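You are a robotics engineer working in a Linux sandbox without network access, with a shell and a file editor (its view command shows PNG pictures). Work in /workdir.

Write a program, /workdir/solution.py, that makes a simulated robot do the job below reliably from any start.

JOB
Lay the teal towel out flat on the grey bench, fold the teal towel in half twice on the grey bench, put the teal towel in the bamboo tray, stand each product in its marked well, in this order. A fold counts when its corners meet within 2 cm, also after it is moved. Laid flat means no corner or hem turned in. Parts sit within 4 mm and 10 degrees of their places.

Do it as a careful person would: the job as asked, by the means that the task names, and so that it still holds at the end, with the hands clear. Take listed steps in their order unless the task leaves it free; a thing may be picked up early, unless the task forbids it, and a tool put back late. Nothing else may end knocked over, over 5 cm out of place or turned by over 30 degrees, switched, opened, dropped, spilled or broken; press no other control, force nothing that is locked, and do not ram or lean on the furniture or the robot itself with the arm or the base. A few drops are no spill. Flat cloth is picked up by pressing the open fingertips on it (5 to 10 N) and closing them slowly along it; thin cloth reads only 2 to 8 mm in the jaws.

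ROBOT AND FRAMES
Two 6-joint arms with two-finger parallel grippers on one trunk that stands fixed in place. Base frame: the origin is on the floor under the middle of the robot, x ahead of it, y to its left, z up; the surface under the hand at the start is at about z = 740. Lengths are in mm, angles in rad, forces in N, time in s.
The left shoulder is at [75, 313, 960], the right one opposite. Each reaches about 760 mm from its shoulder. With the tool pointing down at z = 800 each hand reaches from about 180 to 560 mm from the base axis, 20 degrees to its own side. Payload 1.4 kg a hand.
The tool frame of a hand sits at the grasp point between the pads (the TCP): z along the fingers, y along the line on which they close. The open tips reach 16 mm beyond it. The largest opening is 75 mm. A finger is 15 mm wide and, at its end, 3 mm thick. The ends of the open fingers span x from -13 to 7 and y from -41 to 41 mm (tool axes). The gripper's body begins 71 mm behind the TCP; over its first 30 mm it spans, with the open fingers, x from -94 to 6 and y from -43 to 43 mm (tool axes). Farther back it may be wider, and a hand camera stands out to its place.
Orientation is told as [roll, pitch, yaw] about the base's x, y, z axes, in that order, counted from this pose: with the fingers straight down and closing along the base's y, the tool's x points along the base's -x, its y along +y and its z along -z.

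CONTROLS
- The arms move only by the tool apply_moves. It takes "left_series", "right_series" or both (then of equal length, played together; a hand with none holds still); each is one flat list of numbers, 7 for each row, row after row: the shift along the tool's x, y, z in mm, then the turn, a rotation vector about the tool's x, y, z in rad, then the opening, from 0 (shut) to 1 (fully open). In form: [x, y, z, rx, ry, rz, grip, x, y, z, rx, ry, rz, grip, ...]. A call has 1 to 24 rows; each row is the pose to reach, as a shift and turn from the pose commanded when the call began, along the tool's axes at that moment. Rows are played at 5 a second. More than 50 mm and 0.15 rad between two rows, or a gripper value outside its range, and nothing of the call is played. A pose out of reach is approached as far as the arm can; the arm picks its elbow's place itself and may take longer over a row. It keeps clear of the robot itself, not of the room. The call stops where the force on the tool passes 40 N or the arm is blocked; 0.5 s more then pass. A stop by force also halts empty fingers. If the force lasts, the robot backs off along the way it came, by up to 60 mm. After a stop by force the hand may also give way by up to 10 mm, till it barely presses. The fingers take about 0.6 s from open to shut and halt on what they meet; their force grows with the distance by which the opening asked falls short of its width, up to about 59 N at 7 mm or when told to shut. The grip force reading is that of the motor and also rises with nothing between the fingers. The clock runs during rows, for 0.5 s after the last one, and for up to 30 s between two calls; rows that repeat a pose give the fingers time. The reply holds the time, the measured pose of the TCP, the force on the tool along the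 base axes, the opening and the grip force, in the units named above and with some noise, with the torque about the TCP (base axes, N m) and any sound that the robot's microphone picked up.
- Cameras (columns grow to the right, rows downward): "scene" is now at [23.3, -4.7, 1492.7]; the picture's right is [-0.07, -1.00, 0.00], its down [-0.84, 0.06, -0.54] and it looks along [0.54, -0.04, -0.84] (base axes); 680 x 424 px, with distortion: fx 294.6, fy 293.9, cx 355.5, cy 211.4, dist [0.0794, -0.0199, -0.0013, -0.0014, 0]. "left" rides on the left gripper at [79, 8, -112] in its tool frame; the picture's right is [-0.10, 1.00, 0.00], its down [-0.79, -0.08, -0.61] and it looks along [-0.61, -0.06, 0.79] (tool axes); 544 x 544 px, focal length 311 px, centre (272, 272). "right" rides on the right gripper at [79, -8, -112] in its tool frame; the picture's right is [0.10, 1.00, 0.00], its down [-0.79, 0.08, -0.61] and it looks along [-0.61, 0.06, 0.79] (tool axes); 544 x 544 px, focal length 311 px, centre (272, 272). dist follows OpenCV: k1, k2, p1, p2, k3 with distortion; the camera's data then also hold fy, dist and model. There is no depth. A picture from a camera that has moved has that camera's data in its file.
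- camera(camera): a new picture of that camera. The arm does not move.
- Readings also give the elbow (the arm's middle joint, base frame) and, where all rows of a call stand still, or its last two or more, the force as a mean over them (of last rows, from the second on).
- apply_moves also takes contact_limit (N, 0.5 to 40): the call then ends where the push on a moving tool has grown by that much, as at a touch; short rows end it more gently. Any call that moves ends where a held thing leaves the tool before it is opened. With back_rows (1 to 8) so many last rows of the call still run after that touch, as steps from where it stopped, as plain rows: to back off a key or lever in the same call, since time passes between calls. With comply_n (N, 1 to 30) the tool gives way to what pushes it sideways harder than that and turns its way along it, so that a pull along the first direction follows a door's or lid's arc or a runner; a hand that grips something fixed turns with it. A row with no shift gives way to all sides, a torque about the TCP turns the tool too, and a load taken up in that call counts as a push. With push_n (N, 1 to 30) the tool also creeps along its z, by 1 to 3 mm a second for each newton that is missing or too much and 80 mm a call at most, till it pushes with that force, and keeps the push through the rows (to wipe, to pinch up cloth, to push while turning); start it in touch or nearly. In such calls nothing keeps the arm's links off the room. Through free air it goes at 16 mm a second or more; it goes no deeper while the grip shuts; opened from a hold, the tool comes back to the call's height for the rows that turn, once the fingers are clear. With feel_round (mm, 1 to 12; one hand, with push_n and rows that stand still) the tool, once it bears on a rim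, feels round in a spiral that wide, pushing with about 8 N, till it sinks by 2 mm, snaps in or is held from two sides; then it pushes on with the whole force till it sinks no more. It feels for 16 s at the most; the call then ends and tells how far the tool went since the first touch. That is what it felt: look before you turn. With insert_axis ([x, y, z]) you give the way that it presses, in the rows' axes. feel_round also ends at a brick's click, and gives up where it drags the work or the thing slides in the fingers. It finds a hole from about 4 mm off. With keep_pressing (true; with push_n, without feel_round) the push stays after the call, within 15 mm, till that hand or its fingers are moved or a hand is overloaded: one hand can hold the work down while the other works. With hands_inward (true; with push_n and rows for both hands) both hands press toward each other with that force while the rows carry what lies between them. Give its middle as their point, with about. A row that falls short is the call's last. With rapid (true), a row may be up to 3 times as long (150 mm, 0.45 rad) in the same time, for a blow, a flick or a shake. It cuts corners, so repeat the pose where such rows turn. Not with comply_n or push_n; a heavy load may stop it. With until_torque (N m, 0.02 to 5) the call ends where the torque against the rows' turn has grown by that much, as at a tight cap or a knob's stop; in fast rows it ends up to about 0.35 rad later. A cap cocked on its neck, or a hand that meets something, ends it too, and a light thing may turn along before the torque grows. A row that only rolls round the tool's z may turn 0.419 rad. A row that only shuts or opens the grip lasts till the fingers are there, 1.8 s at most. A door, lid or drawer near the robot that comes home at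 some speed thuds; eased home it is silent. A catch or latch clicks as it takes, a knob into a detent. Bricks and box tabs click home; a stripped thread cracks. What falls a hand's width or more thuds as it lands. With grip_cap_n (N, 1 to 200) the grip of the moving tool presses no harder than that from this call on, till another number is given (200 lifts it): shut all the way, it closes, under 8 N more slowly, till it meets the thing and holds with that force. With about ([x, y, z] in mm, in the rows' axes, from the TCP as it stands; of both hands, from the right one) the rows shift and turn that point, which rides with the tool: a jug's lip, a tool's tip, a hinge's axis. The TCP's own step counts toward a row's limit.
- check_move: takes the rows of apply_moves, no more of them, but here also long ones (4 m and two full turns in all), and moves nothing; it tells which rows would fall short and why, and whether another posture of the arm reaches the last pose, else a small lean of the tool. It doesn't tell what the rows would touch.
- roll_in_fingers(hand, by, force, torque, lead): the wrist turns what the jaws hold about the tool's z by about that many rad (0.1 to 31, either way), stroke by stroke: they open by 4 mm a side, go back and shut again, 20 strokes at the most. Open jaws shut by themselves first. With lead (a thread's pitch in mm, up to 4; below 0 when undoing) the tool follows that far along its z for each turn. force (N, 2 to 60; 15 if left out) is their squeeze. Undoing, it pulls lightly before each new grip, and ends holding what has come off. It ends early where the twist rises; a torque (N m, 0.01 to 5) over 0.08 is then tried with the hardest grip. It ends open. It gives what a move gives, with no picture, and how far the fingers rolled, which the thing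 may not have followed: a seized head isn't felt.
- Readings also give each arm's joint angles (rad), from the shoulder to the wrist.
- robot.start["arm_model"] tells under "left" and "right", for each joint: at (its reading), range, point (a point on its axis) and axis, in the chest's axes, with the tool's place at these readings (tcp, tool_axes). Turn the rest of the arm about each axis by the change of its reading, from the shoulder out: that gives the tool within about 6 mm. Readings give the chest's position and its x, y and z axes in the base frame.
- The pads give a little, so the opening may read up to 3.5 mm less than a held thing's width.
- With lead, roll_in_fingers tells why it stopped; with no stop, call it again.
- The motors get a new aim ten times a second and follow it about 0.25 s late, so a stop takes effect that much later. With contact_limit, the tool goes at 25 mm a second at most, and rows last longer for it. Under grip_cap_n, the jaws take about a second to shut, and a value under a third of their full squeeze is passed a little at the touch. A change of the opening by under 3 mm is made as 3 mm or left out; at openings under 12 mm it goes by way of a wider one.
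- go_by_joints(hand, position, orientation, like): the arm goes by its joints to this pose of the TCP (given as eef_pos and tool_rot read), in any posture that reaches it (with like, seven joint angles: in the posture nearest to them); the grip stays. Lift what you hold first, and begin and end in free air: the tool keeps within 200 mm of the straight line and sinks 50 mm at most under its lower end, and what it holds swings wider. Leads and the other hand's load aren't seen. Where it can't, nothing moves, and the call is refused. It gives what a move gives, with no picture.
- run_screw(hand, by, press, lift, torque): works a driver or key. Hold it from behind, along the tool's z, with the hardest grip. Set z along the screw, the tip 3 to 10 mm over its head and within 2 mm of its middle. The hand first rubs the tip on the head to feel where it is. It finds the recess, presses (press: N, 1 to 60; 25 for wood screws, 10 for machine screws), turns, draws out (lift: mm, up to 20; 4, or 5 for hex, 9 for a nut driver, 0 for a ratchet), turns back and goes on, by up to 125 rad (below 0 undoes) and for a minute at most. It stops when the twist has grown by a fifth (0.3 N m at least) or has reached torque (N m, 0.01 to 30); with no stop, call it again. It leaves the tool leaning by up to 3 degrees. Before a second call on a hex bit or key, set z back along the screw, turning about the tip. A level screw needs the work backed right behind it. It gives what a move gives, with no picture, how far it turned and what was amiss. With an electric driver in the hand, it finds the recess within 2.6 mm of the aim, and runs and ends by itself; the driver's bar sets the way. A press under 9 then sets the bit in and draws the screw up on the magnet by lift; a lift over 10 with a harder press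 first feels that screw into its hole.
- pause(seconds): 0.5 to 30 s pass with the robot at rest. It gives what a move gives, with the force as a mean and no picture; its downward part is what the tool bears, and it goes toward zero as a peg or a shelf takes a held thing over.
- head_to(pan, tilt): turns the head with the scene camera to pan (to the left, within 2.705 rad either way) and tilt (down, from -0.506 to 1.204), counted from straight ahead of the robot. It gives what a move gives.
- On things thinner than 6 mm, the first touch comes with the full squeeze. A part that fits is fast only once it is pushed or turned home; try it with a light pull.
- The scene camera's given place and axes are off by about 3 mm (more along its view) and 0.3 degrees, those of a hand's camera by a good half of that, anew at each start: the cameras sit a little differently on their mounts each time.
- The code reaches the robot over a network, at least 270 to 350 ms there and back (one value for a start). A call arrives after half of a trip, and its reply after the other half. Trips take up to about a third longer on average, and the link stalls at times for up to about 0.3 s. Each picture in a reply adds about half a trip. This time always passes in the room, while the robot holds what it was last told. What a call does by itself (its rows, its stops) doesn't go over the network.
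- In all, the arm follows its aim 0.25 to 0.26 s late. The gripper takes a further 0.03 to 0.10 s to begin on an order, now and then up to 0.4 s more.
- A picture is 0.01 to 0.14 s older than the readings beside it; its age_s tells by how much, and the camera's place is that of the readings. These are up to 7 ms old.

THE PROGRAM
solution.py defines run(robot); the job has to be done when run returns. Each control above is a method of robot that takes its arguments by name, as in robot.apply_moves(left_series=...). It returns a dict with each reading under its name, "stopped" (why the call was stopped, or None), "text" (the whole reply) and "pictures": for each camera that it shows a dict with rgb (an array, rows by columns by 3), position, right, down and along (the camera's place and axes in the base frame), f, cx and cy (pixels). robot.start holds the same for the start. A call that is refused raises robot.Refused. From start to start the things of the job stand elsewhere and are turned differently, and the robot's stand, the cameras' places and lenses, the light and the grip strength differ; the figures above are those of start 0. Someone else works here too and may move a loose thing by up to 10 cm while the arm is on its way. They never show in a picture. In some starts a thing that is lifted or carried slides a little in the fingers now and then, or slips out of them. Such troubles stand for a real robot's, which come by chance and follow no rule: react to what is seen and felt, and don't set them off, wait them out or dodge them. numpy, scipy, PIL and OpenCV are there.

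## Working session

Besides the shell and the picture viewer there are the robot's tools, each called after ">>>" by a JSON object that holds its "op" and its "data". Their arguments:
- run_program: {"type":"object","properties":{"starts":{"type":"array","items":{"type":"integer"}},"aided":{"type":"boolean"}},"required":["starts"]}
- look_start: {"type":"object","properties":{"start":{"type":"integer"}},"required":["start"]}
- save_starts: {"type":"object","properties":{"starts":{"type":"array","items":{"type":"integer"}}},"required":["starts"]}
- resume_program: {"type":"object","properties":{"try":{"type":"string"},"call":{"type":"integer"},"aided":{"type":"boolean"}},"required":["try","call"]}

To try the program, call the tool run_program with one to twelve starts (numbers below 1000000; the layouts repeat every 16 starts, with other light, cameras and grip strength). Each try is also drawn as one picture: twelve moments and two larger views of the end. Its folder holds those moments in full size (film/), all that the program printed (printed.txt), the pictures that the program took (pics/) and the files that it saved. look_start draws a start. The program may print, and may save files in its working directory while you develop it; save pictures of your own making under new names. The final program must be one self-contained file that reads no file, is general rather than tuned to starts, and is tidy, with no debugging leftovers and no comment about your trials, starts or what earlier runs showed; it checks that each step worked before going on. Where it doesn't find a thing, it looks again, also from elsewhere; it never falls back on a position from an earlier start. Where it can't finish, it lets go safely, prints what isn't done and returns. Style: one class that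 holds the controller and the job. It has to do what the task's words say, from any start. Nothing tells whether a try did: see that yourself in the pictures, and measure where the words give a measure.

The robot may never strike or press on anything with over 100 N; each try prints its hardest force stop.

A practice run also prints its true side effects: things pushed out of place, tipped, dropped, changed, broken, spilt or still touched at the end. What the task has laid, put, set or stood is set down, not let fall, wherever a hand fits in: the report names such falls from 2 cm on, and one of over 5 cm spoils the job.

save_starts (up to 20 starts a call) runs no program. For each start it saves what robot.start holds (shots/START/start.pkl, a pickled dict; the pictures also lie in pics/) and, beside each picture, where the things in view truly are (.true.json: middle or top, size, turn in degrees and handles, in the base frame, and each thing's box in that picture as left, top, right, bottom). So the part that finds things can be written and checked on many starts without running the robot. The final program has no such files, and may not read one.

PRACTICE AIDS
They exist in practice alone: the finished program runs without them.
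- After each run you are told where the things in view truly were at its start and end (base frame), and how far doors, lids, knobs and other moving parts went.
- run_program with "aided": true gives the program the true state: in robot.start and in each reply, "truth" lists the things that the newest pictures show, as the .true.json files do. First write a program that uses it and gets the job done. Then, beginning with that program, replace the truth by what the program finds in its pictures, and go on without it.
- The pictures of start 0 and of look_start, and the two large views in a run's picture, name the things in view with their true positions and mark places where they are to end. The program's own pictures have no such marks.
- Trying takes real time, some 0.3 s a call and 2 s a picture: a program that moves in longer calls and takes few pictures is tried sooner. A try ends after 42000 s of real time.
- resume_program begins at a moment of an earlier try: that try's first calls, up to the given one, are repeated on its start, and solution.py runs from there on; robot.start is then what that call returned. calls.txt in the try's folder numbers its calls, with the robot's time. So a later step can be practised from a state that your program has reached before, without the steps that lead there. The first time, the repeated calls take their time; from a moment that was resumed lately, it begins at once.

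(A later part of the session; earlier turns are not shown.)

```bash
cd /workdir && cat src/d_towel.py src/e_cloth.py dev/x10.py
```

```text
    # -------------------------------------------------------------- seeing the towel

    def towel_outline(self, view, z=CLOTH - 1, folded=False):
        """The towel's outline at height z, anticlockwise in steps of 1 mm, and which of it is in plain view."""
        light = cv2.GaussianBlur(view["rgb"], (0, 0), 0.7) ** 2
        grid = ground(160, 900, -680, 520, z, 1.0)
        pixels = project(view, grid)
        red, green, blue = np.moveaxis(sample(light, pixels), -1, 0)
        clear = sample(view["clear"], pixels) > 0.99
        teal, sheen = ((green > ratio * red + 0.01) & (blue > 0.53 * green) & (blue < 1.4 * green) & clear
                       for ratio in (1.75, 1.2 if folded else 1.75))
        teal = cv2.morphologyEx(teal.astype("u1"), cv2.MORPH_OPEN, np.ones((3, 3)))
        teal = cv2.morphologyEx(teal, cv2.MORPH_CLOSE, np.ones((41, 41))) & sheen  # cloth seen aslant looks pale
        outlines = cv2.findContours(teal, cv2.RETR_EXTERNAL, cv2.CHAIN_APPROX_NONE)[0]
        if not outlines or max(map(cv2.contourArea, outlines)) < 400:
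            return None, None
        cells = max(outlines, key=cv2.contourArea)[::-1, 0]
        plain = cv2.erode(clear.astype("u1"), np.ones((7, 7)))[cells[:, 1], cells[:, 0]]
        points = gaussian_filter1d(grid[cells[:, 1], cells[:, 0]], 1.5, axis=0, mode="wrap")
        run = np.r_[0, np.linalg.norm(np.diff(points, axis=0), axis=1).cumsum()]
        steps = np.arange(0, run[-1])
        return np.array([np.interp(steps, run, column) for column in points.T]).T, np.interp(steps, run, plain) > 0.5

    def towel_corners(self, view, z=CLOTH - 1, folded=False):
        """The outline's corners as (point, inward bearing, merit), the most like a free corner of the towel first."""
        outline, plain = self.towel_outline(view, z, folded)
        if outline is None:
            return []
        ahead, behind = (unit(np.roll(outline, n, 0) - outline) for n in (-18, 18))
        bend = np.degrees(np.arctan2(np.cross(ahead, behind)[:, 2], (ahead * behind).sum(1))) % 360
        corners = []
        for i in np.flatnonzero((bend == minimum_filter1d(bend, 25, mode="wrap")) & (bend < 140)):
            sides, lengths = [], []
            for way in (1, -1):
                index = (i + way * np.arange(5, 70)) % len(outline)
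                seen = outline[index[:np.r_[plain[index], False].argmin()]]
                if len(seen) >= 10:
                    middle = seen[:20].mean(0)
                    along = np.linalg.svd(seen[:20] - middle)[2][0]
                    along *= np.sign(along @ (middle - outline[i]))
                    sides.append((middle, along))
                    lengths.append(np.r_[abs(np.cross(along, seen - middle)[:, 2]) < 3, False].argmin())
            if len(sides) == 2:
                (a, u), (b, v) = sides
                angle = (bearing(v) - bearing(u)) % 360
                point = a + u * np.cross(b - a, v)[2] / np.cross(u, v)[2] if 30 < angle < 150 else outline[i]
                blunt = np.linalg.norm(outline - point, axis=1).min()
                merit = min(lengths) / 2 - 0.7 * max(0, abs(angle - 90) - 8) - 5 * max(0, blunt - 3)
                corners.append((point if blunt < 8 else outline[i], bearing(u) + angle / 2, merit))
        return sorted(corners, key=lambda corner: -corner[2])

    def towel_quad(self, view, layers=1):
        """The outline's four outermost points (near right, far right, far left, near left), the lengths of the
        sides that start at them, and the outline's share of the open towel's area."""
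        outline, _ = self.towel_outline(view, BENCH + 4 * min(layers, 3))
        if outline is None:
            raise Unfinished("the towel isn't to be seen")
        angle = (cv2.minAreaRect(outline[:, :2].astype("f4"))[2] + 45) % 90 - 45
        quad = np.array([outline[(outline @ heading(angle + a)).argmax()] for a in (-135, -45, 45, 135)])
        sides = np.linalg.norm(quad - np.roll(quad, -1, 0), axis=1)
        return quad, sides, cv2.contourArea(outline[:, :2].astype("f4")) / TOWEL ** 2

    def towel_end(self, view, near, outward, across, height):
        """Where the towel's side, seen from beside it, ends in the outward direction; None if not near the point.
        The end is measured in a plane that faces the camera, so that its height matters little."""
        outline, plain = self.towel_outline(view, BENCH + 2, True)
        if outline is None:
            return None
        axes, origin = np.array([outward, across, UP]), at_height(near, BENCH)
        points, eye = (outline - origin) @ axes.T, axes @ (view["eye"] - origin)
        end = 0
        for window in (70, 32):
            side = points[abs(points[:, 0] - end + window) < window / 2, 1].min(initial=99)
            sight = np.array([0, side - eye[1], height - eye[2]])
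            profile = eye + (points - eye) * ((sight @ sight) / ((points - eye) @ sight))[:, None]
            reach = np.where(np.hypot(profile[:, 1] - side, profile[:, 2] - height) < 16, profile[:, 0], -999)
            end = reach.max()
        return near + end * outward + side * across if np.hypot(end, side) < 60 and plain[reach.argmax()] else None

    # -------------------------------------------------------------- handling the towel

    def find_lane(self, view):
        """The middle of the free strip of bench between the tray and the goods."""
        grid = ground(200, 565, -500, 450, BENCH + 8, 2)
        red, _, blue = np.moveaxis(sample(view["rgb"], project(view, grid)), -1, 0)
        wooden = grid[(red > 1.5 * blue + 0.1).sum(1) > 2, 0, 1]
        right = placed(self.things["tray"], [(x, y, 0) for x in (-120, 120) for y in (-120, 120)])[:, 1].max()
        left = wooden[wooden > right + 100].min(initial=450)
        margin = min(175, (left - right) / 2)
        return np.clip(-60, right + margin, left - margin)

    def pinch_pose(self, hand, point, yaws):
        """The tool's orientation, of these yaws, for a pinch at a point, and its merit; below zero it won't do."""
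        options = [(min(self.room(hand, *by_tips(point + lift * UP, facing(yaw, tilt))) for lift in (-10, 70))
                    - 2, yaw, tilt) for yaw in yaws for tilt in (0, 10, -10, 20, -20, 30, -30, 40)]
        room, yaw, tilt = max(options, key=lambda o: min(o[0], 8) - abs(o[2]) / 10 - 3 * yaws.index(o[1]))
        return facing(yaw, tilt), room

    def press(self, spots, opening, depth=14):
        """Set the fingertips down on the cloth, each hand at its (point, rotation), and press with some 8 N."""
        self.move({hand: [by_tips(p + 14 * UP, R)] for hand, (p, R) in spots.items()}, opening=opening)
        self.move({hand: [by_tips(p + at_height(p - self.tips(hand), -depth), R)] for hand, (p, R) in spots.items()},
                  step=8)

    def pinch(self, spots, opening, depth=14, sweeps=None):
        """Press the open fingers on the cloth and close them slowly along it. With a sweep (direction, roll) the
        leading finger stays where it is, and the hand rolls on so that the other one keeps down on the bench."""
        self.press(spots, opening, depth)
        pressed = {hand: self.aim(hand) for hand in spots}

        def row(hand, index, gap):
            p, R = pressed[hand]
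            direction, roll = sweeps[hand] if sweeps else (np.zeros(3), 0)
            closed = (opening - max(gap, 6)) / 2
            share = min(1, (opening / max(gap, 6) - 1) / (opening / 20 - 1))
            tips = p + TIP * R[:, 2] + closed * direction - 0.6 * (index % 2) * UP
            return *by_tips(tips, leaning(R, bearing(direction), share * roll)), gap

        for _ in range(4):
            if self.play({hand: [row(hand, i, gap) for i, gap in enumerate(
                    [*np.linspace(self.opening[hand], min(13, self.opening[hand]), 13)[1:], 0, 0])] for hand in spots}):
                break
            self.opening.update({hand: self.gap(hand) * (self.gap(hand) > 13) for hand in spots})
            self.move({hand: [row(hand, 0, self.gap(hand))[:2]] for hand in spots}, step=8)

    def holds(self, hand):
        return self.opening[hand] == 0 and self.gap(hand) > 1.2

    def set_opening(self, hands, opening):
        self.play({hand: [(*self.aim(hand), opening)] for hand in hands})

    def rise(self, hands, by=50):
        """Lift the hands, also where a first call ends because the fingers turn out to be empty."""
        tops = [{hand: (self.tips(hand) + by * UP, self.aim(hand)[1]) for hand in hands}]
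        return self.carry(tops, step=25, rest=0) or self.carry(tops, step=25, rest=0)

    def drape(self, stations, **options):
        """Carry the cloth through stations. Tells whether the hands got there and still hold it."""
        return self.carry(stations, **options) and all(self.holds(hand) for hand in stations[0])

    def let_go(self, hands=HANDS, opening=45):
        self.set_opening(hands, opening)
        self.rise(hands, 60)
        self.park(hands)

    def take_corner(self, hand, corner, grips):
        """Pinch a corner, seen as (point, inward bearing, merit), and lift it a little. Gives the grip that held."""
        point, inward, _ = corner
        for attempt, (inset, aside, twist, opening) in enumerate(grips):
            def spot():
                place = point + inset * heading(inward) - aside * SIDE[hand] * heading(inward + 90)
                return place, *self.pinch_pose(hand, place, [inward + twist * SIDE[hand]])

            place, R, room = spot()
            if room < 0:
                continue
            if self.pose(hand)[0][2] < 830:
                self.move({hand: [by_tips(place + 75 * UP, R)]}, opening=OPEN)
            else:
                self.travel({hand: by_tips(place + 75 * UP, R)}, opening=OPEN)
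            near = [c for c in self.towel_corners(self.look(hand))
                    if np.linalg.norm(c[0] - point) < 25 and abs(wrapped(c[1] - inward)) < 30]
            if not near:
                return None
            point, inward, _ = near[0]
            self.pinch({hand: spot()[:2]}, opening)
            self.rise([hand], 45)
            if self.holds(hand):
                return twist
        return None

    def spread(self, corners, shake):
        """Take the towel by two corners, let it hang and lay it down again; with shake it first hangs by one."""
        first = max(corners, key=lambda c: c[2] - abs(wrapped(c[1] - 10)) / 12)
        flip = 180 * (abs(wrapped(first[1] - 35)) > 100)
        twists = {"right": self.take_corner("right", first, [(24, 0, flip, 42), (33, 0, flip, 50), (40, 0, flip, 62)])}
        if twists["right"] is None:
            return self.let_go(["right"])
        way = [(300, -110, 845, 38, 0), (305, -169, 795, 60, 25)]
        if shake:
            spot = self.tips("right")
            way[:1] = [(spot[0], spot[1] - self.lane, 900, 30, 10), (470, 30, 1100, 45, 45), (420, -20, 960, 50, 25)]
        held = self.drape([{"right": (np.array([x, self.lane + y, z]), facing(yaw, tilt))}
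                           for x, y, z, yaw, tilt in way], step=30)

        def adjacent(corner):
            """How much a corner looks like the other end of a hem that leads to the right hand."""
            hem = self.tips("right") - corner[0]
            twist = wrapped(corner[1] - bearing(hem))
            return (corner[2] - 0.4 * min(abs(twist - 45), abs(twist + 45) + 15)
                    - max(0, abs(np.linalg.norm(hem) - 265) - 45) / 3)

        second = max(self.towel_corners(self.look("scene")), key=adjacent, default=None) if held else None
        if second:
            flip = 180 * (abs(wrapped(second[1] + 35)) > 100)
            grips = [(28, 14, 45, 42), (28, 14, 45, 46), (33, 0, 0, 54)] if not flip else [(26, 0, 180, 44)] * 2
            twists["left"] = self.take_corner("left", second, grips)
        if twists.get("left") is None:
            self.carry([{"right": (at_height(self.tips("right"), CLOTH + 10), self.aim("right")[1])}], step=20)
            return self.let_go()
        half = np.clip(np.linalg.norm(self.tips("left") - self.tips("right")) / 2 - 3, 105, 130)

        def hem(x, z, reach):
            return {hand: (np.array([x, self.lane + half * SIDE[hand], z]),
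                           leaning(leaning(facing((twists[hand] % 180 * 0.9 - 52) * SIDE[hand]), -90 * SIDE[hand], 17),
                                   0, reach)) for hand in HANDS}

        self.carry([hem(330, 880, 10), hem(450, 1025, 25), hem(530, 1045, 38)], step=30)
        self.lay_down([hem(440, 890, 20), hem(325, 778, 5), hem(275, 757, -5), hem(250, 753, -12), hem(250, 741, -12)])

    def lay_down(self, stations):
        """Lay the hanging towel down along stations, also if one hand has lost it, and let go."""
        if not self.carry(stations, step=20):
            self.carry(stations[1:], step=20)
        self.let_go()

    def redrape(self, quad):
        """Lift the towel by its far corners till it hangs, and lay it down away from the robot."""
        across = unit(quad[2] - quad[1])
        along = np.cross(UP, across)
        holding = self.take_edge({"right": (quad[1], along, across), "left": (quad[2], along, -across)}, 1)
        if holding is None:
            return self.let_go()
        half = (TOWEL - sum(inset for inset, _ in holding.values())) / 2 - 6

        def hem(x, z):
            return {hand: (np.array([x, self.lane + half * SIDE[hand], z]), facing(-90 * SIDE[hand])) for hand in HANDS}

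        self.carry([hem(470, 830), hem(370, 1030), hem(275, 1050)], step=30)
        self.lay_down([hem(330, 920), hem(440, 800), hem(495, 762), hem(505, 750)])

    def smooth(self, quad):
        """Draw the two near corners towards the robot and apart, with the shut fingers pressing on them."""
        spots, ends = {}, {}
        for hand, corner in (("right", quad[0]), ("left", quad[3])):
            R = leaning(leaning(facing(-60 * SIDE[hand]), -90 * SIDE[hand], 10), 0, -8)
            spots[hand] = corner + 28 * unit(quad.mean(0) - corner), R
            ends[hand] = by_tips((225, self.lane + 141 * SIDE[hand], CLOTH - 13), R)
        if self.travel({hand: by_tips(p + 50 * UP, R) for hand, (p, R) in spots.items()}, opening=0):
            self.press(spots, 0, 12)
            self.move({hand: [pose] for hand, pose in ends.items()}, step=10)
            self.rise(HANDS, 60)

    def lay_flat(self):
        """Get the towel to lie flat in the lane, with four free corners. Gives those."""
        smoothed = spreads = redrapes = 0
        for _ in range(20):
            view = self.overlook()
            quad, sides, area = self.towel_quad(view)
            corners = self.towel_corners(view)
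            free = [any(np.linalg.norm(point - q) < 15 and abs(wrapped(inward - bearing(quad.mean(0) - q))) < 25
                        and merit > 0 for point, inward, merit in corners) for q in quad]
            self.robot.p('FLAT', round(area, 3), sides.round(), free, quad[[0, 3], :2].round().tolist())
            in_lane = (abs(quad[[0, 3], :2] - [(220, self.lane - 157), (220, self.lane + 157)]) < 35).all()
            if area > 0.955 and all(free) and sides.min() > 290 and in_lane:
                return quad
            if area > 0.85 and smoothed < 1 + all(free):
                smoothed += 1
                self.smooth(quad)
                continue
            smoothed = 0
            if area > 0.6 and free[1] and free[2] and min(sides[3], 290) < sides[1] < 335 and redrapes <= spreads:
                self.redrape(quad)
                redrapes += 1
            elif corners:
                self.spread(corners, spreads > 0 and area < 0.7)
                spreads += 1
        raise Unfinished("the towel won't lie flat")

    def take_edge(self, grips, layers):
        """Pinch and raise corners that lie in so many layers; a grip is (corner, along, across), two directions into
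        the cloth, and the fingers close along the first. Gives each hand's way across and its tilt, or None."""
        back, across_by, opening, roll, more_roll, least_tilt = PINCHES[layers]
        holding = {}

        def sweep(hand, p, R):
            along = grips[hand][1]
            tips = p + TIP * R[:, 2] + opening / 2 * along
            return along, next((angle for angle in range(more_roll, 0, -2)
                                if self.room(hand, *by_tips(tips, leaning(R, bearing(along), angle))) > 1), 0)

        def spot(hand, height):
            corner, along, across = grips[hand]
            point = at_height(corner + back * along + across_by * across, BENCH + 4.5 * layers)
            for tilt in range(least_tilt, 41, 5):
                R = leaning(facing(bearing(across), tilt), bearing(along), roll)
                if self.room(hand, *by_tips(point, R)) > 3:
                    break
            return point + height * UP, R

        if not self.travel(self.station({hand: spot(hand, 60) for hand in grips}), opening=OPEN):
            return None
        for _ in range(3):
            empty = [hand for hand in grips if hand not in holding]
            for hand in empty:
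                corner, along, across = grips[hand]
                grips[hand] = self.towel_end(self.look(hand), corner, -along, across, 4.5 * layers), along, across
                if grips[hand][0] is None:
                    return None
            poses = {hand: self.eased(hand, *spot(hand, 0)) for hand in empty}
            self.pinch({hand: (p + TIP * R[:, 2], R) for hand, (p, R) in poses.items()}, opening,
                       14 + 4 * (layers == 4), {hand: sweep(hand, *pose) for hand, pose in poses.items()})
            self.robot.p('SWEEP', {hand: sweep(hand, *pose)[1] for hand, pose in poses.items()})
            taken = {hand: ((self.tips(hand) - grips[hand][0]) @ grips[hand][2],
                            np.degrees(np.arcsin(poses[hand][1][:, 2] @ grips[hand][2]))) for hand in empty}
            self.rise(empty, 28)
            holding.update({hand: taken[hand] for hand in empty if self.holds(hand)})
            if len(holding) == len(grips):
                return holding
            self.shift([hand for hand in empty if hand not in holding], 30 * UP, opening=OPEN)
            back, opening, roll = back + 2, min(OPEN, opening + 6), roll + 3
        return None

    def fold(self, quad, layers):
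        """Fold the far edge onto the near one. Tells whether the hands held it all the way."""
        along = unit(quad[0] + quad[3] - quad[1] - quad[2])
        across = {hand: SIDE[hand] * np.cross(UP, along) for hand in HANDS}
        holding = self.take_edge({"right": (quad[1], along, across["right"]),
                                  "left": (quad[2], along, across["left"])}, layers)
        if holding is None:
            self.let_go()
            return False
        drawn = max(0, 280 - quad[[0, 3], 0].mean())  # the rising hands draw the towel off the robot
        ends = {"right": quad[0] - drawn * along, "left": quad[3] - drawn * along}
        span = np.linalg.norm(self.tips("left") - self.tips("right"))

        def station(before, height, trail):
            tips = {hand: at_height(ends[hand] - (short + before) * along + (holding[hand][0] + inwards) * across[hand],
                                    BENCH + 7 * layers + height) for hand, (short, inwards) in FOLDS[layers].items()}
            strain = max(0, np.linalg.norm(tips["left"] - tips["right"]) - span - 4)
            return {hand: (tips[hand] + strain / 2 * across[hand],
                           leaning(facing(bearing(across[hand]), holding[hand][1]), bearing(-along), trail))
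                    for hand in HANDS}

        # The way down is steep, so that the flap doesn't drag the towel along, and ends with the hem lying flat.
        held = True
        for way in ([(200, 80, 0), (178, 152, 0), (135, 122, 0), (95, 94, 0), (60, 70, 0)], [(25, 40, 20)],
                    [(11, 22, 35), (0, 9, 40)]):
            if not self.drape([station(*place) for place in way], step=12):
                held = False
                self.carry([station(25, 40, 20), station(0, 12, 30)], step=12)
                break
            seen = {hand: self.towel_end(self.look(hand), ends[hand], along, across[hand], 4.5 * layers)
                    for hand in HANDS}
            moved = {hand: corner - ends[hand] for hand, corner in seen.items() if corner is not None}
            for hand in HANDS:
                ends[hand] = ends[hand] + moved.get(hand, sum(moved.values()))
                if hand in moved: self.robot.p('W', hand, ends[hand], None, (self.tips(hand) - ends[hand]).round(), np.round(holding[hand]))
        aside = {hand: self.aim(hand)[1][:, 1] * np.sign(self.aim(hand)[1][2, 1]) for hand in HANDS}
        self.play({hand: [(*self.aim(hand, (gap - 5) / 2 * aside[hand]), gap) for gap in (12, 20, 28, 36, 44, 44)]
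                   for hand in HANDS})
        self.carry([station(-4, 27, 34), station(-18, 42, 26), station(-18, 90, 10)], step=10)
        return held

    def slide(self, hand, start, end):
        """Press the open fingers on the folded towel and slide it over the bench; start and end are (point, yaw)."""
        self.travel(self.station({hand: (start[0] + 45 * UP, facing(start[1]))}), opening=OPEN)
        self.press({hand: (start[0], facing(start[1]))}, OPEN, 9)
        z = self.aim(hand)[0][2] - TIP
        self.carry([{hand: (at_height(start[0] + share * (end[0] - start[0]), z),
                            facing(start[1] + share * (end[1] - start[1])))} for share in (0.25, 0.5, 0.75, 1)], step=12)
        self.rise([hand], 60)

    def stroke(self, quad):
        """Hold the stack down where its creases meet and stroke its top layer out towards the loose corners."""
        out = unit(quad[0] - quad[2])
        middle = at_height(quad.mean(0), BENCH + 20)
        pin = middle - 62 * out, leaning(facing(-45), bearing(out), 20)
        R = leaning(facing(45), bearing(-out), 25)
        self.travel(self.station({"left": (pin[0] + 40 * UP, pin[1]), "right": (middle + 15 * out + 40 * UP, R)}), opening=24)
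        self.press({"left": pin}, 24, 22)
        self.carry([{"right": (at_height(p, BENCH + z), R)} for p, z in
                    ((middle + 15 * out, 30), (middle + 20 * out, 13), (quad[0], 13), (quad[0] + 25 * out, 30))], step=8)
        self.rise(HANDS, 50)

    def put_in_tray(self, quad):
        """Take the stack by the middle of its crease, which faces the tray, and draw it over the rim."""
        along, across = unit(quad[3] - quad[0]), unit(quad[1] - quad[0])
        holding = self.take_edge({"right": (quad[0], along, across)}, 4)
        if holding is None:
            self.let_go(["right"])
            return False
        tray = self.things["tray"]
        yaw = (tray[2] + 45) % 90 - 45

        def station(back, z):
            return {"right": (at_height(tray, z) + back * heading(yaw + 90) + (holding["right"][0] - 78) * heading(yaw),
                              leaning(facing(yaw), yaw + 90, 36))}

        ok = self.drape([{"right": (at_height(self.tips("right"), 790), self.aim("right")[1])},
                         station(110, 815), station(-25, 805), station(-50, 765)], step=12)
        self.let_go(["right"], 55)
        return ok
def tw(j,s,tag,n=1):
    v=j.overlook(); t=s.truth['teal towel']; c=np.array(t['own_corners']); q,L,a=j.towel_quad(v,n); s.mark(tag)
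    L=L.astype(int).tolist()
    if tag=='smooth': print(tag,t['lies_open'],round(a,2),int(j.reading['clock']),end=' | '); return q,a
    if tag in('f1','turned'):
        k=min(((0,1,3,2),(0,3,1,2)),key=lambda k:np.linalg.norm(c[k[0]]-c[k[1]]))
        x=[(c[k[1]]-c[k[0]]).astype(int).tolist(),(c[k[3]]-c[k[2]]).astype(int).tolist()]
    else:
        c=c[np.argsort(c[:,2])[::-1]]; x=(c-c[3])[[2,1,0]].astype(int).tolist()+[int(np.linalg.norm(c[:,None,:2]-c[:,:2],axis=-1).max())]
    print(tag,str(x).replace(' ',''),end=' | '); return q,a
def main(j,s):
    stage=STAGE
    if not STATE:
        s.p('cal',j.calibrate().round(2).tolist(),j.things); j.lane=j.find_lane(j.overlook()); s.p('lane',j.lane); s.mark('cal')
    if stage<1: j.lay_flat()
    if stage<2:
        q,a=tw(j,s,'smooth')
        if not j.fold(q,1): print('nofold')
    if stage<3:
        q,a=tw(j,s,'f1',2)
        if a>.6: return
        c=at_height(q.mean(0),749); a=bearing(q[2]+q[3]-q[0]-q[1])-90; j.slide('right',(c,a-10),(np.array([348,j.lane,749.]),88))
    if stage<4:
        q,a=tw(j,s,'turned',2)
        if not j.fold(q,2): print('nofold')
    q,a=tw(j,s,'f2',3)
    if a>.32: return
    j.stroke(q); q,a=tw(j,s,'stroked',3)
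    c=at_height(q.mean(0),758); a=bearing(q[1]+q[2]-q[0]-q[3]); j.slide('right',(c,a+80),(np.array([365,j.lane+15,758.]),-10)); q,a=tw(j,s,'rot',3)
    j.put_in_tray(q); tw(j,s,'tray',4)
STAGE=0
TRAY=1
```

```bash
cd /workdir && for s in 0 3; do echo "== $s"; grep -E "PLAN|SIGHT|FOUND|DEPTH|MARK|>>" runs/058_start$s/out.txt | cut -c1-130 | head -70; done; cat dev/ins.py dev/grid.py dev/pfind.py
```

```text
== 0
==== MARK cal 13 27.6 40
FOUND cleanser [-0.3 -0.9 -0.2] 0 0 [0.31, 0.29, 0.34, 0.35, 0.0, 0.0, 0.0]
FOUND toner [ 0.4 -0.2 -0.7] 1 0 [0.37, 0.44, 0.38, 0.34, 0.16, 0.0, 0.0]
FOUND serum [ 0.7 -1.4 -2. ] 1 0 [0.19, 0.18, 0.35, 0.37, 0.0, 0.0, 0.0]
FOUND mask [ 0.5 -1.1  0.2] 2 0 [0.52, 0.01, 0.45, 0.25, 0.0, 0.0, 0.0]
FOUND cream [ 0.8 -0.6  0.6] 1 0 [0.55, 0.44, 0.46, 0.31, 0.0, 0.0, 0.0]
FOUND eye gel [ 0.3 -0.8 -1.1] 1 0 [0.38, 0.49, 0.53, 0.33, 0.0, 0.0, 0.0]
PLAN eye gel 3.7925045331853413 0 50
SIGHT eye gel [-1.9 -1.   1.  -0.  -0.  -0. ] 0.62
SIGHT eye gel [-0.3 -0.5  0.3 -0.  -0.  -0. ] 0.63
DEPTH 14.543483682600709
==== MARK done eye gel 41 101.1 166
PLAN cream 12.98550470957823 0 45
SIGHT cream [-1.6 -0.6 -0.8 -0.  -0.  -0. ] 0.55
SIGHT cream [-0.6 -0.9  0.5 -0.   0.  -0. ] 0.52
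DEPTH 14.450337037234249
==== MARK done cream 62 139.2 227
PLAN serum 12.660952645724015 -60 45
SIGHT serum [-1.2 -1.4  2.8 -0.   0.  -0. ] 0.51
SIGHT serum [-0.5 -1.9  0.1  0.   0.  -0. ] 0.57
DEPTH 13.944052721425805
==== MARK done serum 84 177.6 288
PLAN toner 12.761665050392349 80 40
SIGHT toner [-0.2 -0.2  2.1 -0.  -0.  -0. ] 0.64
SIGHT toner [ 0.   1.1  0.3  0.  -0.  -0. ] 0.55
     >> ['stopped in row 6 (left hand): the held thing left the tool; the commanded pose is now the measured one']
==== MARK done toner 129 263.6 501
FOUND cleanser [-126.1 -257.7  -18.5] 117 0 [0.43, 0.2, 0.16]
FOUND toner [1.9 0.  1.5] 98 96 [0.46, 0.34, 0.47]
FOUND serum [-1.6 -1.6  2.3] 3 0 [0.13, 0.0, 0.0, 0.3, 0.34]
FOUND mask [ 1.5 -2.   1.4] 3 0 [0.56, 0.36, 0.0, 0.0, 0.0, 0.4]
FOUND cream [7.1 0.9 2.2] 48 0 [0.56, 0.28, 0.0, 0.0, 0.04, 0.14]
FOUND eye gel [-0.2 -1.1  1. ] 4 0 [0.22, 0.15, 0.0, 0.39, 0.37, 0.0]
PLAN cream 2.896988153576486 40 40
SIGHT cream [-0.4 -2.9  7.6 -0.   0.  -0. ] 0.15
==== MARK done cream 144 316.7 575
FOUND cleanser [-122.4 -261.1  -29.8] 110 0 [0.44, 0.14, 0.22]
FOUND toner [2.2 0.1 1.4] 97 96 [0.43, 0.4, 0.46]
FOUND serum [-1.1 -1.5  2.4] 4 0 [0.12, 0.0, 0.0, 0.3, 0.33]
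FOUND mask [ 0.8 -2.2  1.3] 2 0 [0.55, 0.31, 0.0, 0.0, 0.0, 0.41]
FOUND cream [ 7.4 -0.6  1. ] 45 0 [0.59, 0.22, 0.0, 0.0, 0.03, 0.17]
FOUND eye gel [ 1.5 -1.2  1.1] 8 0 [0.23, 0.16, 0.0, 0.41, 0.32, 0.0]
PLAN toner -99.0 -180 -130
SIGHT toner [ 0.   2.3  1.2 -0.   0.  -0. ] 0.62
SIGHT toner [ 2.4 -0.4  0.9  0.   0.   0. ] 0.16
==== MARK done toner 166 383.5 709
FOUND cleanser [-119.9 -259.9  -22.6] 112 0 [0.43, 0.13, 0.22]
FOUND toner [1.9 0.6 2.1] 96 96 [0.4, 0.44, 0.52]
FOUND serum [-2.5 -1.5  2. ] 2 0 [0.12, 0.02, 0.0, 0.35, 0.36]
FOUND mask [ 1.6 -1.8  0.9] 3 0 [0.56, 0.34, 0.0, 0.0, 0.0, 0.39]
FOUND cream [-0.8 -1.8  1.2] 3 0 [0.43, 0.25, 0.0, 0.0, 0.38, 0.2]
FOUND eye gel [ 1.6 -1.5  1.6] 10 0 [0.24, 0.15, 0.0, 0.42, 0.36, 0.0]
PLAN mask 13.499430776240708 20 35
SIGHT mask [-1.8  1.4 -0.3 -0.  -0.  -0. ] 0.52
SIGHT mask [-0.4 -0.3  0.7 -0.   0.  -0. ] 0.5
DEPTH 13.881715356457903
==== MARK done mask 195 460.2 820
PLAN cleanser -99.0 -180 -130
SIGHT cleanser [-6.1  1.3 -0.9 -0.  -0.   0. ] 0.19
==== MARK done cleanser 197 465.2 827
FOUND cleanser [-119.8 -260.2  -21.9] 114 0 [0.43, 0.15, 0.2]
FOUND toner [1.6 0.6 2.3] 97 96 [0.42, 0.45, 0.47]
FOUND serum [ 0.6 -1.3  1.3] 6 0 [0.14, 0.03, 0.0, 0.32, 0.35]
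FOUND mask [-0.6 -1.   1.2] 2 0 [0.44, 0.3, 0.0, 0.0, 0.09, 0.41]
FOUND cream [ 0.5 -1.4  0.7] 4 0 [0.4, 0.2, 0.0, 0.05, 0.35, 0.42]
FOUND eye gel [ 2.8 -1.8  1. ] 11 0 [0.26, 0.15, 0.0, 0.38, 0.37, 0.34]
PLAN cleanser -99.0 -180 -130
SIGHT cleanser [ 5.9  7.  -0.3 -0.  -0.   0.1] 0.17
==== MARK done cleanser 212 514.7 895
FOUND cleanser [-120.1 -260.2  -21.8] 113 0 [0.43, 0.14, 0.21]
== 3
==== MARK cal 13 26.5 51
FOUND cleanser [-4.1 -0.4 -1.8] 2 0 [0.3, 0.32, 0.24, 0.26, 0.0, 0.0, 0.0]
FOUND toner [-4.  -0.5 -2.2] 3 0 [0.3, 0.35, 0.24, 0.34, 0.0, 0.0, -0.0]
FOUND serum [-4.  2. -3.] 1 0 [0.13, 0.11, 0.33, 0.35, 0.0, 0.0, 0.0]
FOUND mask [-6.9 -0.5 -0.5] 1 0 [0.5, 0.0, 0.44, 0.38, 0.0, 0.0, 0.0]
FOUND cream [-5.   1.3 -2.4] 1 0 [0.48, 0.3, 0.49, 0.37, 0.0, 0.0, 0.0]
FOUND eye gel [-5.4  0.1 -2.6] 1 0 [0.37, 0.43, 0.43, 0.54, 0.0, 0.0, 0.0]
PLAN mask 13.237229677485605 20 40
SIGHT mask [-2.  -1.8 -0.3 -0.  -0.  -0. ] 0.5
SIGHT mask [-0.5 -1.  -1.8 -0.  -0.  -0. ] 0.54
DEPTH 15.321286424397385
==== MARK done mask 43 100.2 197
PLAN cream 13.391254410806352 0 35
SIGHT cream [-3.9  0.4  3.  -0.  -0.  -0. ] 0.56
SIGHT cream [-0.4  0.1 -1.3 -0.  -0.  -0. ] 0.57
DEPTH 14.483991648717506
==== MARK done cream 59 129.6 241
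PLAN cleanser 12.724678952307197 0 50
SIGHT cleanser [-5.4  2.2  1.1 -0.  -0.  -0. ] 0.58
SIGHT cleanser [ 3.9 -0.7 -1.9  0.  -0.  -0. ] 0.4
DEPTH 3.892623312516548
DEPTH 2.275524184026608
DEPTH 14.707394404504953
==== MARK done cleanser 117 215.4 388
PLAN toner 9.361039093281844 20 55
SIGHT toner [-5.8 -1.8  0.4 -0.  -0.  -0. ] 0.57
SIGHT toner [-2.  -0.5  0.5  0.  -0.  -0. ] 0.47
DEPTH 14.995922815317158
==== MARK done toner 138 249.3 441
PLAN serum 13.246264087544615 0 40
SIGHT serum [-5.2  1.   3.  -0.  -0.  -0. ] 0.58
SIGHT serum [-0.  -0.9 -2.4 -0.  -0.  -0. ] 0.56
DEPTH 15.079152403885018
==== MARK done serum 163 289.9 506
PLAN eye gel 13.646567385582085 0 30
SIGHT eye gel [-3.3  0.9  3.9 -0.  -0.  -0. ] 0.65
SIGHT eye gel [ 0.  -0.8 -2.  -0.  -0.  -0. ] 0.63
DEPTH 1.3091076410998994
DEPTH 14.362103190178914
==== MARK done eye gel 198 345.3 596
FOUND cleanser [-336.9  183.3  -44.4] 104 0 [0.2, 0.0, 0.12, 0.14]
FOUND toner [-3.3 -0.4  1.1] 5 0 [0.23, 0.0, 0.0, 0.0, 0.45, 0.42]
FOUND serum [ -0.2  -3.5 -10. ] 20 0 [0.15, 0.0, 0.0, 0.01, 0.18, 0.3]
FOUND mask [6.3 0.5 0.9] 49 0 [0.53, 0.0, 0.0, 0.0, -0.0, 0.5, 0.48]
FOUND cream [-5.   0.9  0.5] 3 0 [0.48, 0.0, 0.0, 0.0, 0.46, 0.53, 0.22]
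FOUND eye gel [-5.7 -1.2 -0.1] 4 0 [0.29, 0.0, 0.0, 0.32, 0.49, 0.58, 0.0]
PLAN mask 11.056940622277061 -160 0
SIGHT mask [-2.4 -0.4 -2.7  0.   0.   0. ] 0.26
==== MARK done mask 214 402.0 679
FOUND cleanser [-77.6  65.3 -33.4] 108 0 [0.2, 0.0, 0.0, 0.21]
FOUND toner [-3.7 -0.4  2.2] 6 0 [0.23, 0.0, 0.0, 0.0, 0.43, 0.43]
FOUND serum [-5.2 -0.7  2.7] 6 0 [0.08, 0.0, 0.0, 0.0, 0.24, 0.33]
FOUND mask [7.3 0.8 0.4] 49 0 [0.53, 0.0, 0.0, 0.14, 0.0, 0.5]
FOUND cream [-4.2  0.4  3.2] 7 0 [0.53, 0.0, 0.0, -0.0, 0.37, 0.52]
FOUND eye gel [-4.3 -1.9 -0.2] 7 0 [0.29, 0.0, 0.0, 0.0, 0.45, 0.59]
PLAN cleanser -99.0 -180 -130
SIGHT cleanser [  1.4 -14.5   1.9   0.    0.    0.1] 0.32
==== MARK done cleanser 231 459.7 759
FOUND cleanser [-77.6  60.6 -42.5] 93 0 [0.21, 0.0, 0.0, 0.21]
FOUND toner [-3.4 -0.7  1.8] 6 0 [0.24, 0.0, 0.0, 0.0, 0.44, 0.42]
FOUND serum [ 0.1 -4.  -9.9] 21 0 [0.15, 0.0, 0.0, 0.0, 0.22, 0.28]
FOUND mask [6.9 0.7 1.1] 50 0 [0.55, 0.0, 0.0, 0.13, 0.0, 0.5]
FOUND cream [-4.4  0.4  1.5] 6 0 [0.52, 0.0, 0.0, -0.0, 0.39, 0.52]
FOUND eye gel [-5.7 -1.2  0.5] 5 0 [0.27, 0.0, 0.0, 0.0, 0.48, 0.55]
PLAN cleanser -99.0 -180 -130
SIGHT cleanser [-2.6 -4.7 -4.1  0.  -0.   0. ] 0.2
==== MARK done cleanser 246 514.7 835
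FOUND cleanser [-71.5  61.8 -41.7] 97 0 [0.19, 0.0, 0.0, 0.23]
FOUND toner [-3.4 -0.8  2. ] 6 0 [0.23, 0.0, 0.0, 0.0, 0.45, 0.42]
FOUND serum [-0.5 -3.6 -8.2] 21 0 [0.15, 0.0, 0.0, 0.0, 0.27, 0.27]
"ins.py RUN cols size where [n,..]: left pictures with fitted caddy edges and the products"
exec(open('/workdir/dev/pfind.py').read().split("if __name__=='__main__':\n  ims")[0])
ims=[]; N=[int(a) for a in sys.argv[5].split(',')] if len(sys.argv)>5 else None
for d in sorted(glob.glob(f'/workdir/runs/{sys.argv[1]}*')):
    j,V=views(d,('left',),lambda i,w:(N is None or i in N) and any(x in w for x in sys.argv[4].split(',')))
    for v in V:
        im=show(v); cv2.putText(im,f"{d.split('start')[1]} #{v['n']}",(4,530),0,.9,(0,0,200),2); ims.append(im)
sheet(ims,int(sys.argv[2]),S=int(sys.argv[3]))
"grid.py RUN what[,what] : rectified scene pictures of all starts of a run; what = index into the scene views"
exec(open('/workdir/dev/off.py').read())
def load(d):
    st,log=pickle.load(open(d+'/log.pkl','rb')); f=Fake(st); j=Job(Fake(next(q[2] for q in log if 'left_eef_pos' in q[2]))); j.robot=f
    if 'left_eef_pos' in st: j.reading=st
    return j,f,log
def views(d,cams=('scene','left','right'),sel=None):
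    j,f,log=load(d); V=[]
    for n,k,r,state,where,i in log:
        if 'left_eef_pos' in r: j.reading=r
        if n=='camera' and k['camera'] in cams and (sel is None or sel(i,where)):
            j.errors,j.mounts,j.things,j.products=pickle.loads(state); f.nxt=r; v=j.look(k['camera']); v.update(n=i,where=where,truth={t['name']:t for t in r.get('truth',[])},reading=j.reading,state=state); V.append(v)
    return j,V
def level(v,box=(160,620,-290,170),lane=0,k=1.):
    g=ground(box[0],box[1],box[2]+lane,box[3]+lane,744,k); im=(sample(v['rgb'],project(v,g))[...,::-1]*190).clip(0,255).astype('u1'); im=np.rot90(im.transpose(1,0,2),2).copy()
    px=lambda q:(int(im.shape[1]-1-(q[1]-g[0,0,1])/k),int(im.shape[0]-1-(q[0]-g[0,0,0])/k))
    for q in v['truth'].get('teal towel',{}).get('own_corners',[]): cv2.circle(im,px(q),3,(0,0,255),-1)
    return im,px
if __name__=='__main__':
    ims=[]; idx=[int(a) for a in sys.argv[2].split(',')]
    for d in sorted(glob.glob(f'/workdir/runs/{sys.argv[1]}*')):
        j,V=views(d,('scene',))
        for i in idx:
            if -len(V)<=i<len(V):
                v=V[i]; t=v['truth'].get('teal towel'); y=t['centre'][1]+60 if t else 0; im,_=level(v,lane=y)
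                cv2.putText(im,f"{d.split('start')[1]} #{v['n']} {t and t['lies_open']}",(4,22),0,.8,(0,0,0),2); ims.append(im)
    sheet(ims,int(sys.argv[3]) if len(sys.argv)>3 else 4,S=int(sys.argv[4]) if len(sys.argv)>4 else 300)
exec(open('/workdir/dev/grid.py').read().split("if __name__")[0])
def truth_of(V):
    T={}; [T.update(v['truth']) for v in V]
    return {n:next(t for k,t in T.items() if 'small '+n in k) for n in SHAPES},T
def draw(im,v,name,pose,col=(0,0,255)):
    pts,d,faces,ins=product_model(name); a=unit(pose[3:]); tw=unit(v['eye']-pose[:3]); ac=unit(np.cross(tw,a)); F=np.array([ac,np.cross(a,ac),a])
    for q in project(v,pose[:3]+pts[faces*(tw@a)>=0]@F): cv2.circle(im,tuple((q*16).astype(int)),14,col,-1,cv2.LINE_AA,4)
if __name__=='__main__':
  ims=[]
  for d in sorted(glob.glob('/workdir/runs/056*')):
    j,V=views(d); P,T=truth_of(V); W=[V[7]]+[V[8+int(i)] for i in sys.argv[1].split(',') if i]; pics=[show(v) for v in W]
    off=j.things['caddy'][:2]-T['facial caddy']['centre'][:2]
    for n in SHAPES:
        t0=time.time(); p,sc=j.find_product(W,n); print(d[-2:],n,(p[:3]-P[n]['centre']-np.r_[off,0]).round(1),round(np.degrees(np.arccos(p[5]))),P[n]['tilt'],sc,round(time.time()-t0,1))
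        for im,v in zip(pics,W): draw(im,v,n,p)
    ims+=[im[:300] for im in pics[1:]]
  if ims: sheet(ims,len(W)-1)
```

```bash
cd /workdir && for s in 10 13 5; do echo "== $s"; grep -E "PLAN|SIGHT|DEPTH|>>" runs/058_start$s/out.txt | cut -c1-100 | head -34; done; grep FOUND runs/058_start10/out.txt | head -6;  grep FOUND runs/058_start13/out.txt | head -6; ls runs/058_start0 | head -20; cat dev/off.py
```

```text
== 10
PLAN toner 12.549999218661236 60 50
SIGHT toner [-2.5 -2.8  2.4 -0.  -0.  -0. ] 0.62
SIGHT toner [ 0.6  0.6 -1.1  0.  -0.  -0. ] 0.63
DEPTH 14.320651399407097
PLAN serum -2.221581227730042 0 55
SIGHT serum [-5.5  2.4 -6.3  0.  -0.   0. ] 0.35
SIGHT serum [ 0.2 -1.7 -0.5  0.  -0.   0. ] 0.31
PLAN serum -5.871273415115205 0 55
SIGHT serum [-5.6 -4.8 -1.3  0.  -0.   0.1] 0.39
SIGHT serum [-0.2  2.7  0.3 -0.  -0.   0. ] 0.44
PLAN serum -6.934433785221113 0 55
SIGHT serum [-5.6 -2.  -1.6  0.  -0.   0.1] 0.46
PLAN eye gel 12.925035964089131 20 45
SIGHT eye gel [-2.1  0.7  6.2 -0.  -0.  -0. ] 0.61
SIGHT eye gel [ 0.2 -0.9 -1.7 -0.  -0.  -0. ] 0.55
DEPTH 0.9246538672459792
DEPTH 13.517574476028244
PLAN cream 12.953482056212053 0 45
SIGHT cream [-2.   0.9  4.6 -0.  -0.  -0. ] 0.56
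SIGHT cream [-0.5 -1.9 -1.2 -0.  -0.  -0. ] 0.54
DEPTH 14.565171628756616
PLAN mask 13.081768714288279 20 35
SIGHT mask [-1.6 -0.6  2.2 -0.  -0.  -0. ] 0.55
SIGHT mask [-0.7 -1.2 -0.3 -0.   0.  -0. ] 0.58
DEPTH 13.861358584646041
PLAN cleanser -99.0 -180 -130
SIGHT cleanser [-4.  10.6 -0.6  0.  -0.  -0. ] 0.25
PLAN serum -4.541817468237865 0 55
SIGHT serum [-4.7 -0.4 -4.5  0.  -0.   0. ] 0.43
PLAN serum -4.541817312734398 0 55
SIGHT serum [-4.  -0.5 -5.8 -0.  -0.   0.1] 0.42
PLAN serum -4.736405343292179 0 55
SIGHT serum [-4.7 -1.8 -3.5  0.  -0.   0.1] 0.43
SIGHT serum [-0.3 -0.3  0.6 -0.  -0.   0.1] 0.43
== 13
PLAN eye gel 12.43786391252401 -20 45
SIGHT eye gel [-2.6  0.   1.7 -0.   0.  -0. ] 0.65
SIGHT eye gel [-4.5  2.2 -0.4  0.   0.  -0. ] 0.6
DEPTH 14.538794015249778
PLAN cream 12.89303510678783 -120 40
SIGHT cream [-0.9 -1.3 -2.5 -0.   0.  -0. ] 0.23
PLAN eye gel 0.672438171053394 140 40
SIGHT eye gel [-4.  -3.   2.6 -0.   0.  -0. ] 0.16
PLAN eye gel 2.62367988482543 120 45
SIGHT eye gel [-2.6 -7.   7.6  0.   0.   0. ] 0.14
PLAN mask 4.767864394621501 0 45
SIGHT mask [-1.6  3.2  1.2 -0.   0.  -0. ] 0.53
SIGHT mask [-0.1  1.4 -1.9 -0.  -0.  -0. ] 0.52
DEPTH 14.588166699439284
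PLAN eye gel 0.055057327137527645 120 40
SIGHT eye gel [-5.1 -4.6  3.2 -0.   0.  -0. ] 0.2
PLAN cleanser -99.0 -180 -130
SIGHT cleanser [-6.   1.3 -2.8 -0.  -0.  -0. ] 0.04
PLAN eye gel -0.5511847110037119 140 40
SIGHT eye gel [ 1.1 -7.5  2.4  0.   0.1  0. ] 0.19
PLAN cream 3.5544512352667015 40 50
SIGHT cream [-2.1 -9.3  4.8  0.  -0.  -0. ] 0.22
PLAN eye gel 0.8880060580571256 140 45
SIGHT eye gel [-1.1 -2.1  2.9 -0.  -0.  -0. ] 0.21
PLAN cream 3.600983406021988 20 50
SIGHT cream [-0.1 -8.6  2.8  0.  -0.  -0. ] 0.21
PLAN cream 4.270777115752418 20 50
SIGHT cream [ -2.7 -11.9   2.7   0.   -0.   -0. ] 0.16
PLAN cream 4.170897044096439 20 50
SIGHT cream [ 0.   0.6 -2.2  0.   0.   0. ] 0.12
PLAN cream 3.5842351855092955 -80 50
SIGHT cream [-2.9 -0.   2.3 -0.   0.  -0. ] 0.47
SIGHT cream [-0.1 -0.4 -2.1 -0.  -0.  -0. ] 0.35
DEPTH 3.1809559420976257
== 5
PLAN cleanser 12.474033563825424 0 55
SIGHT cleanser [-0.6  0.2  2.1  0.   0.  -0. ] 0.34
SIGHT cleanser [-0.9 -0.3 -0.8 -0.   0.  -0. ] 0.44
DEPTH 15.117870484744572
PLAN mask -5.23450111698236 20 50
SIGHT mask [-1.2  1.4  1.2 -0.   0.  -0. ] 0.56
SIGHT mask [ 0.4  1.   0.1 -0.   0.  -0. ] 0.57
DEPTH 12.636612100168918
PLAN cream 12.991301189005693 0 45
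SIGHT cream [-5.9 -5.4 -5.3  0.   0.  -0. ] 0.2
PLAN eye gel 13.700435682935966 20 30
SIGHT eye gel [-1.5 -1.   1.5 -0.  -0.  -0. ] 0.63
SIGHT eye gel [-0.8  0.5  0.3 -0.   0.  -0. ] 0.63
DEPTH 14.14174280721727
PLAN cream 11.903687926872555 60 45
SIGHT cream [-1.   0.5  1.4  0.  -0.  -0. ] 0.57
SIGHT cream [-0.6 -0.9  0.4 -0.  -0.  -0. ] 0.59
DEPTH 13.457783520780595
PLAN serum 13.72467030719597 0 30
SIGHT serum [-2.3  0.2  3.6 -0.  -0.  -0. ] 0.53
SIGHT serum [ 0.1  0.6 -0.3 -0.  -0.  -0. ] 0.62
DEPTH 13.845123072761794
PLAN toner 13.223094698322942 20 40
SIGHT toner [-0.7  1.7  1.4 -0.   0.  -0. ] 0.64
SIGHT toner [ 0.3  0.6 -0.2 -0.  -0.  -0. ] 0.59
DEPTH 13.920120172599013
FOUND cleanser [-3.8  1.4 -0.6] 0 0 [0.32, 0.34, 0.36, 0.36, 0.0, 0.0, 0.0]
FOUND toner [-2.5  1.7 -0.6] 2 0 [0.36, 0.43, 0.34, 0.32, 0.0, 0.0, 0.0]
FOUND serum [-2.6  0.4  0.1] 90 90 [0.23, 0.3, 0.45, 0.01, 0.0, 0.0, 0.0]
FOUND mask [-3.6  1.9 -1.3] 1 0 [0.53, 0.0, 0.43, 0.35, 0.0, 0.0, 0.0]
FOUND cream [-2.8  1.3 -0.6] 0 0 [0.56, 0.37, 0.51, 0.36, 0.0, 0.0, 0.0]
FOUND eye gel [-2.7  1.9 -1.5] 1 0 [0.4, 0.35, 0.51, 0.48, 0.0, 0.0, 0.0]
FOUND cleanser [-5.1  4.   0.2] 0 0 [0.29, 0.31, 0.34, 0.3, 0.0, 0.0, 0.0]
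FOUND toner [-5.2  3.8 -0. ] 1 0 [0.33, 0.45, 0.47, 0.42, 0.0, 0.0, 0.0]
FOUND serum [-4.8  4.1 -0.2] 1 0 [0.13, 0.22, 0.35, 0.48, 0.0, 0.0, 0.0]
FOUND mask [-5.   4.   0.3] 0 0 [0.51, 0.49, 0.49, 0.31, 0.0, 0.0, 0.0]
FOUND cream [-3.8 10.4  0.9] 12 18 [0.34, 0.0, 0.26, 0.0, 0.0, 0.0, 0.0, 0.3, 0.36]
FOUND eye gel [-4.7  4.7 -0.7] 1 0 [0.33, 0.52, 0.56, 0.48, 0.0, 0.0, 0.0, 0.0, 0.09]
calls.txt
film
film.png
log.pkl
out.txt
pics
printed.txt
solution.py
states.pkl
"offline access to logged pictures"
import pickle,sys,glob,time,os
import numpy as np
np.set_printoptions(suppress=True,linewidth=200,precision=2)
exec(''.join(open(f).read() for f in sorted(glob.glob('/workdir/src/*.py'))))
class Fake:
    def __init__(s,st): s.start=st
    def camera(s,camera): return s.nxt
def views_of(run,job=None):
    st,log=pickle.load(open(f'/workdir/runs/{run}/log.pkl','rb')); f=Fake(st); j=job or Job(f if 'left_eef_pos' in st else Fake(next(q[2] for q in log if 'left_eef_pos' in q[2]))); j.robot=f; V=[]; T={}
    for i,(n,k,r,*_) in enumerate(log):
        if 'left_eef_pos' in r: j.reading=r
        if n=='camera':
            f.nxt=r; v=j.look(k['camera']); v['n']=i+1; v['truth']={t['name']:t for t in r.get('truth',[])}; V.append(v); T.update(v['truth'])
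    return j,V,T
def show(v,k=1):
    im=(v['rgb'][...,::-1]*190).clip(0,255).astype('u1')
    return cv2.resize(im,None,fx=k,fy=k,interpolation=cv2.INTER_CUBIC) if k!=1 else im.copy()
def sheet(ims,W=4,f='/workdir/tmp/a.png',S=None):
    if S: ims=[cv2.resize(i,(S,S*i.shape[0]//i.shape[1]),interpolation=cv2.INTER_AREA) for i in ims]
    h=max(i.shape[0] for i in ims); w=max(i.shape[1] for i in ims)
    ims=[cv2.copyMakeBorder(i,0,h-i.shape[0],0,w-i.shape[1],0) for i in ims]
    while len(ims)%W: ims.append(ims[0]*0)
    cv2.imwrite(f,np.vstack([np.hstack(ims[i:i+W]) for i in range(0,len(ims),W)]))
```

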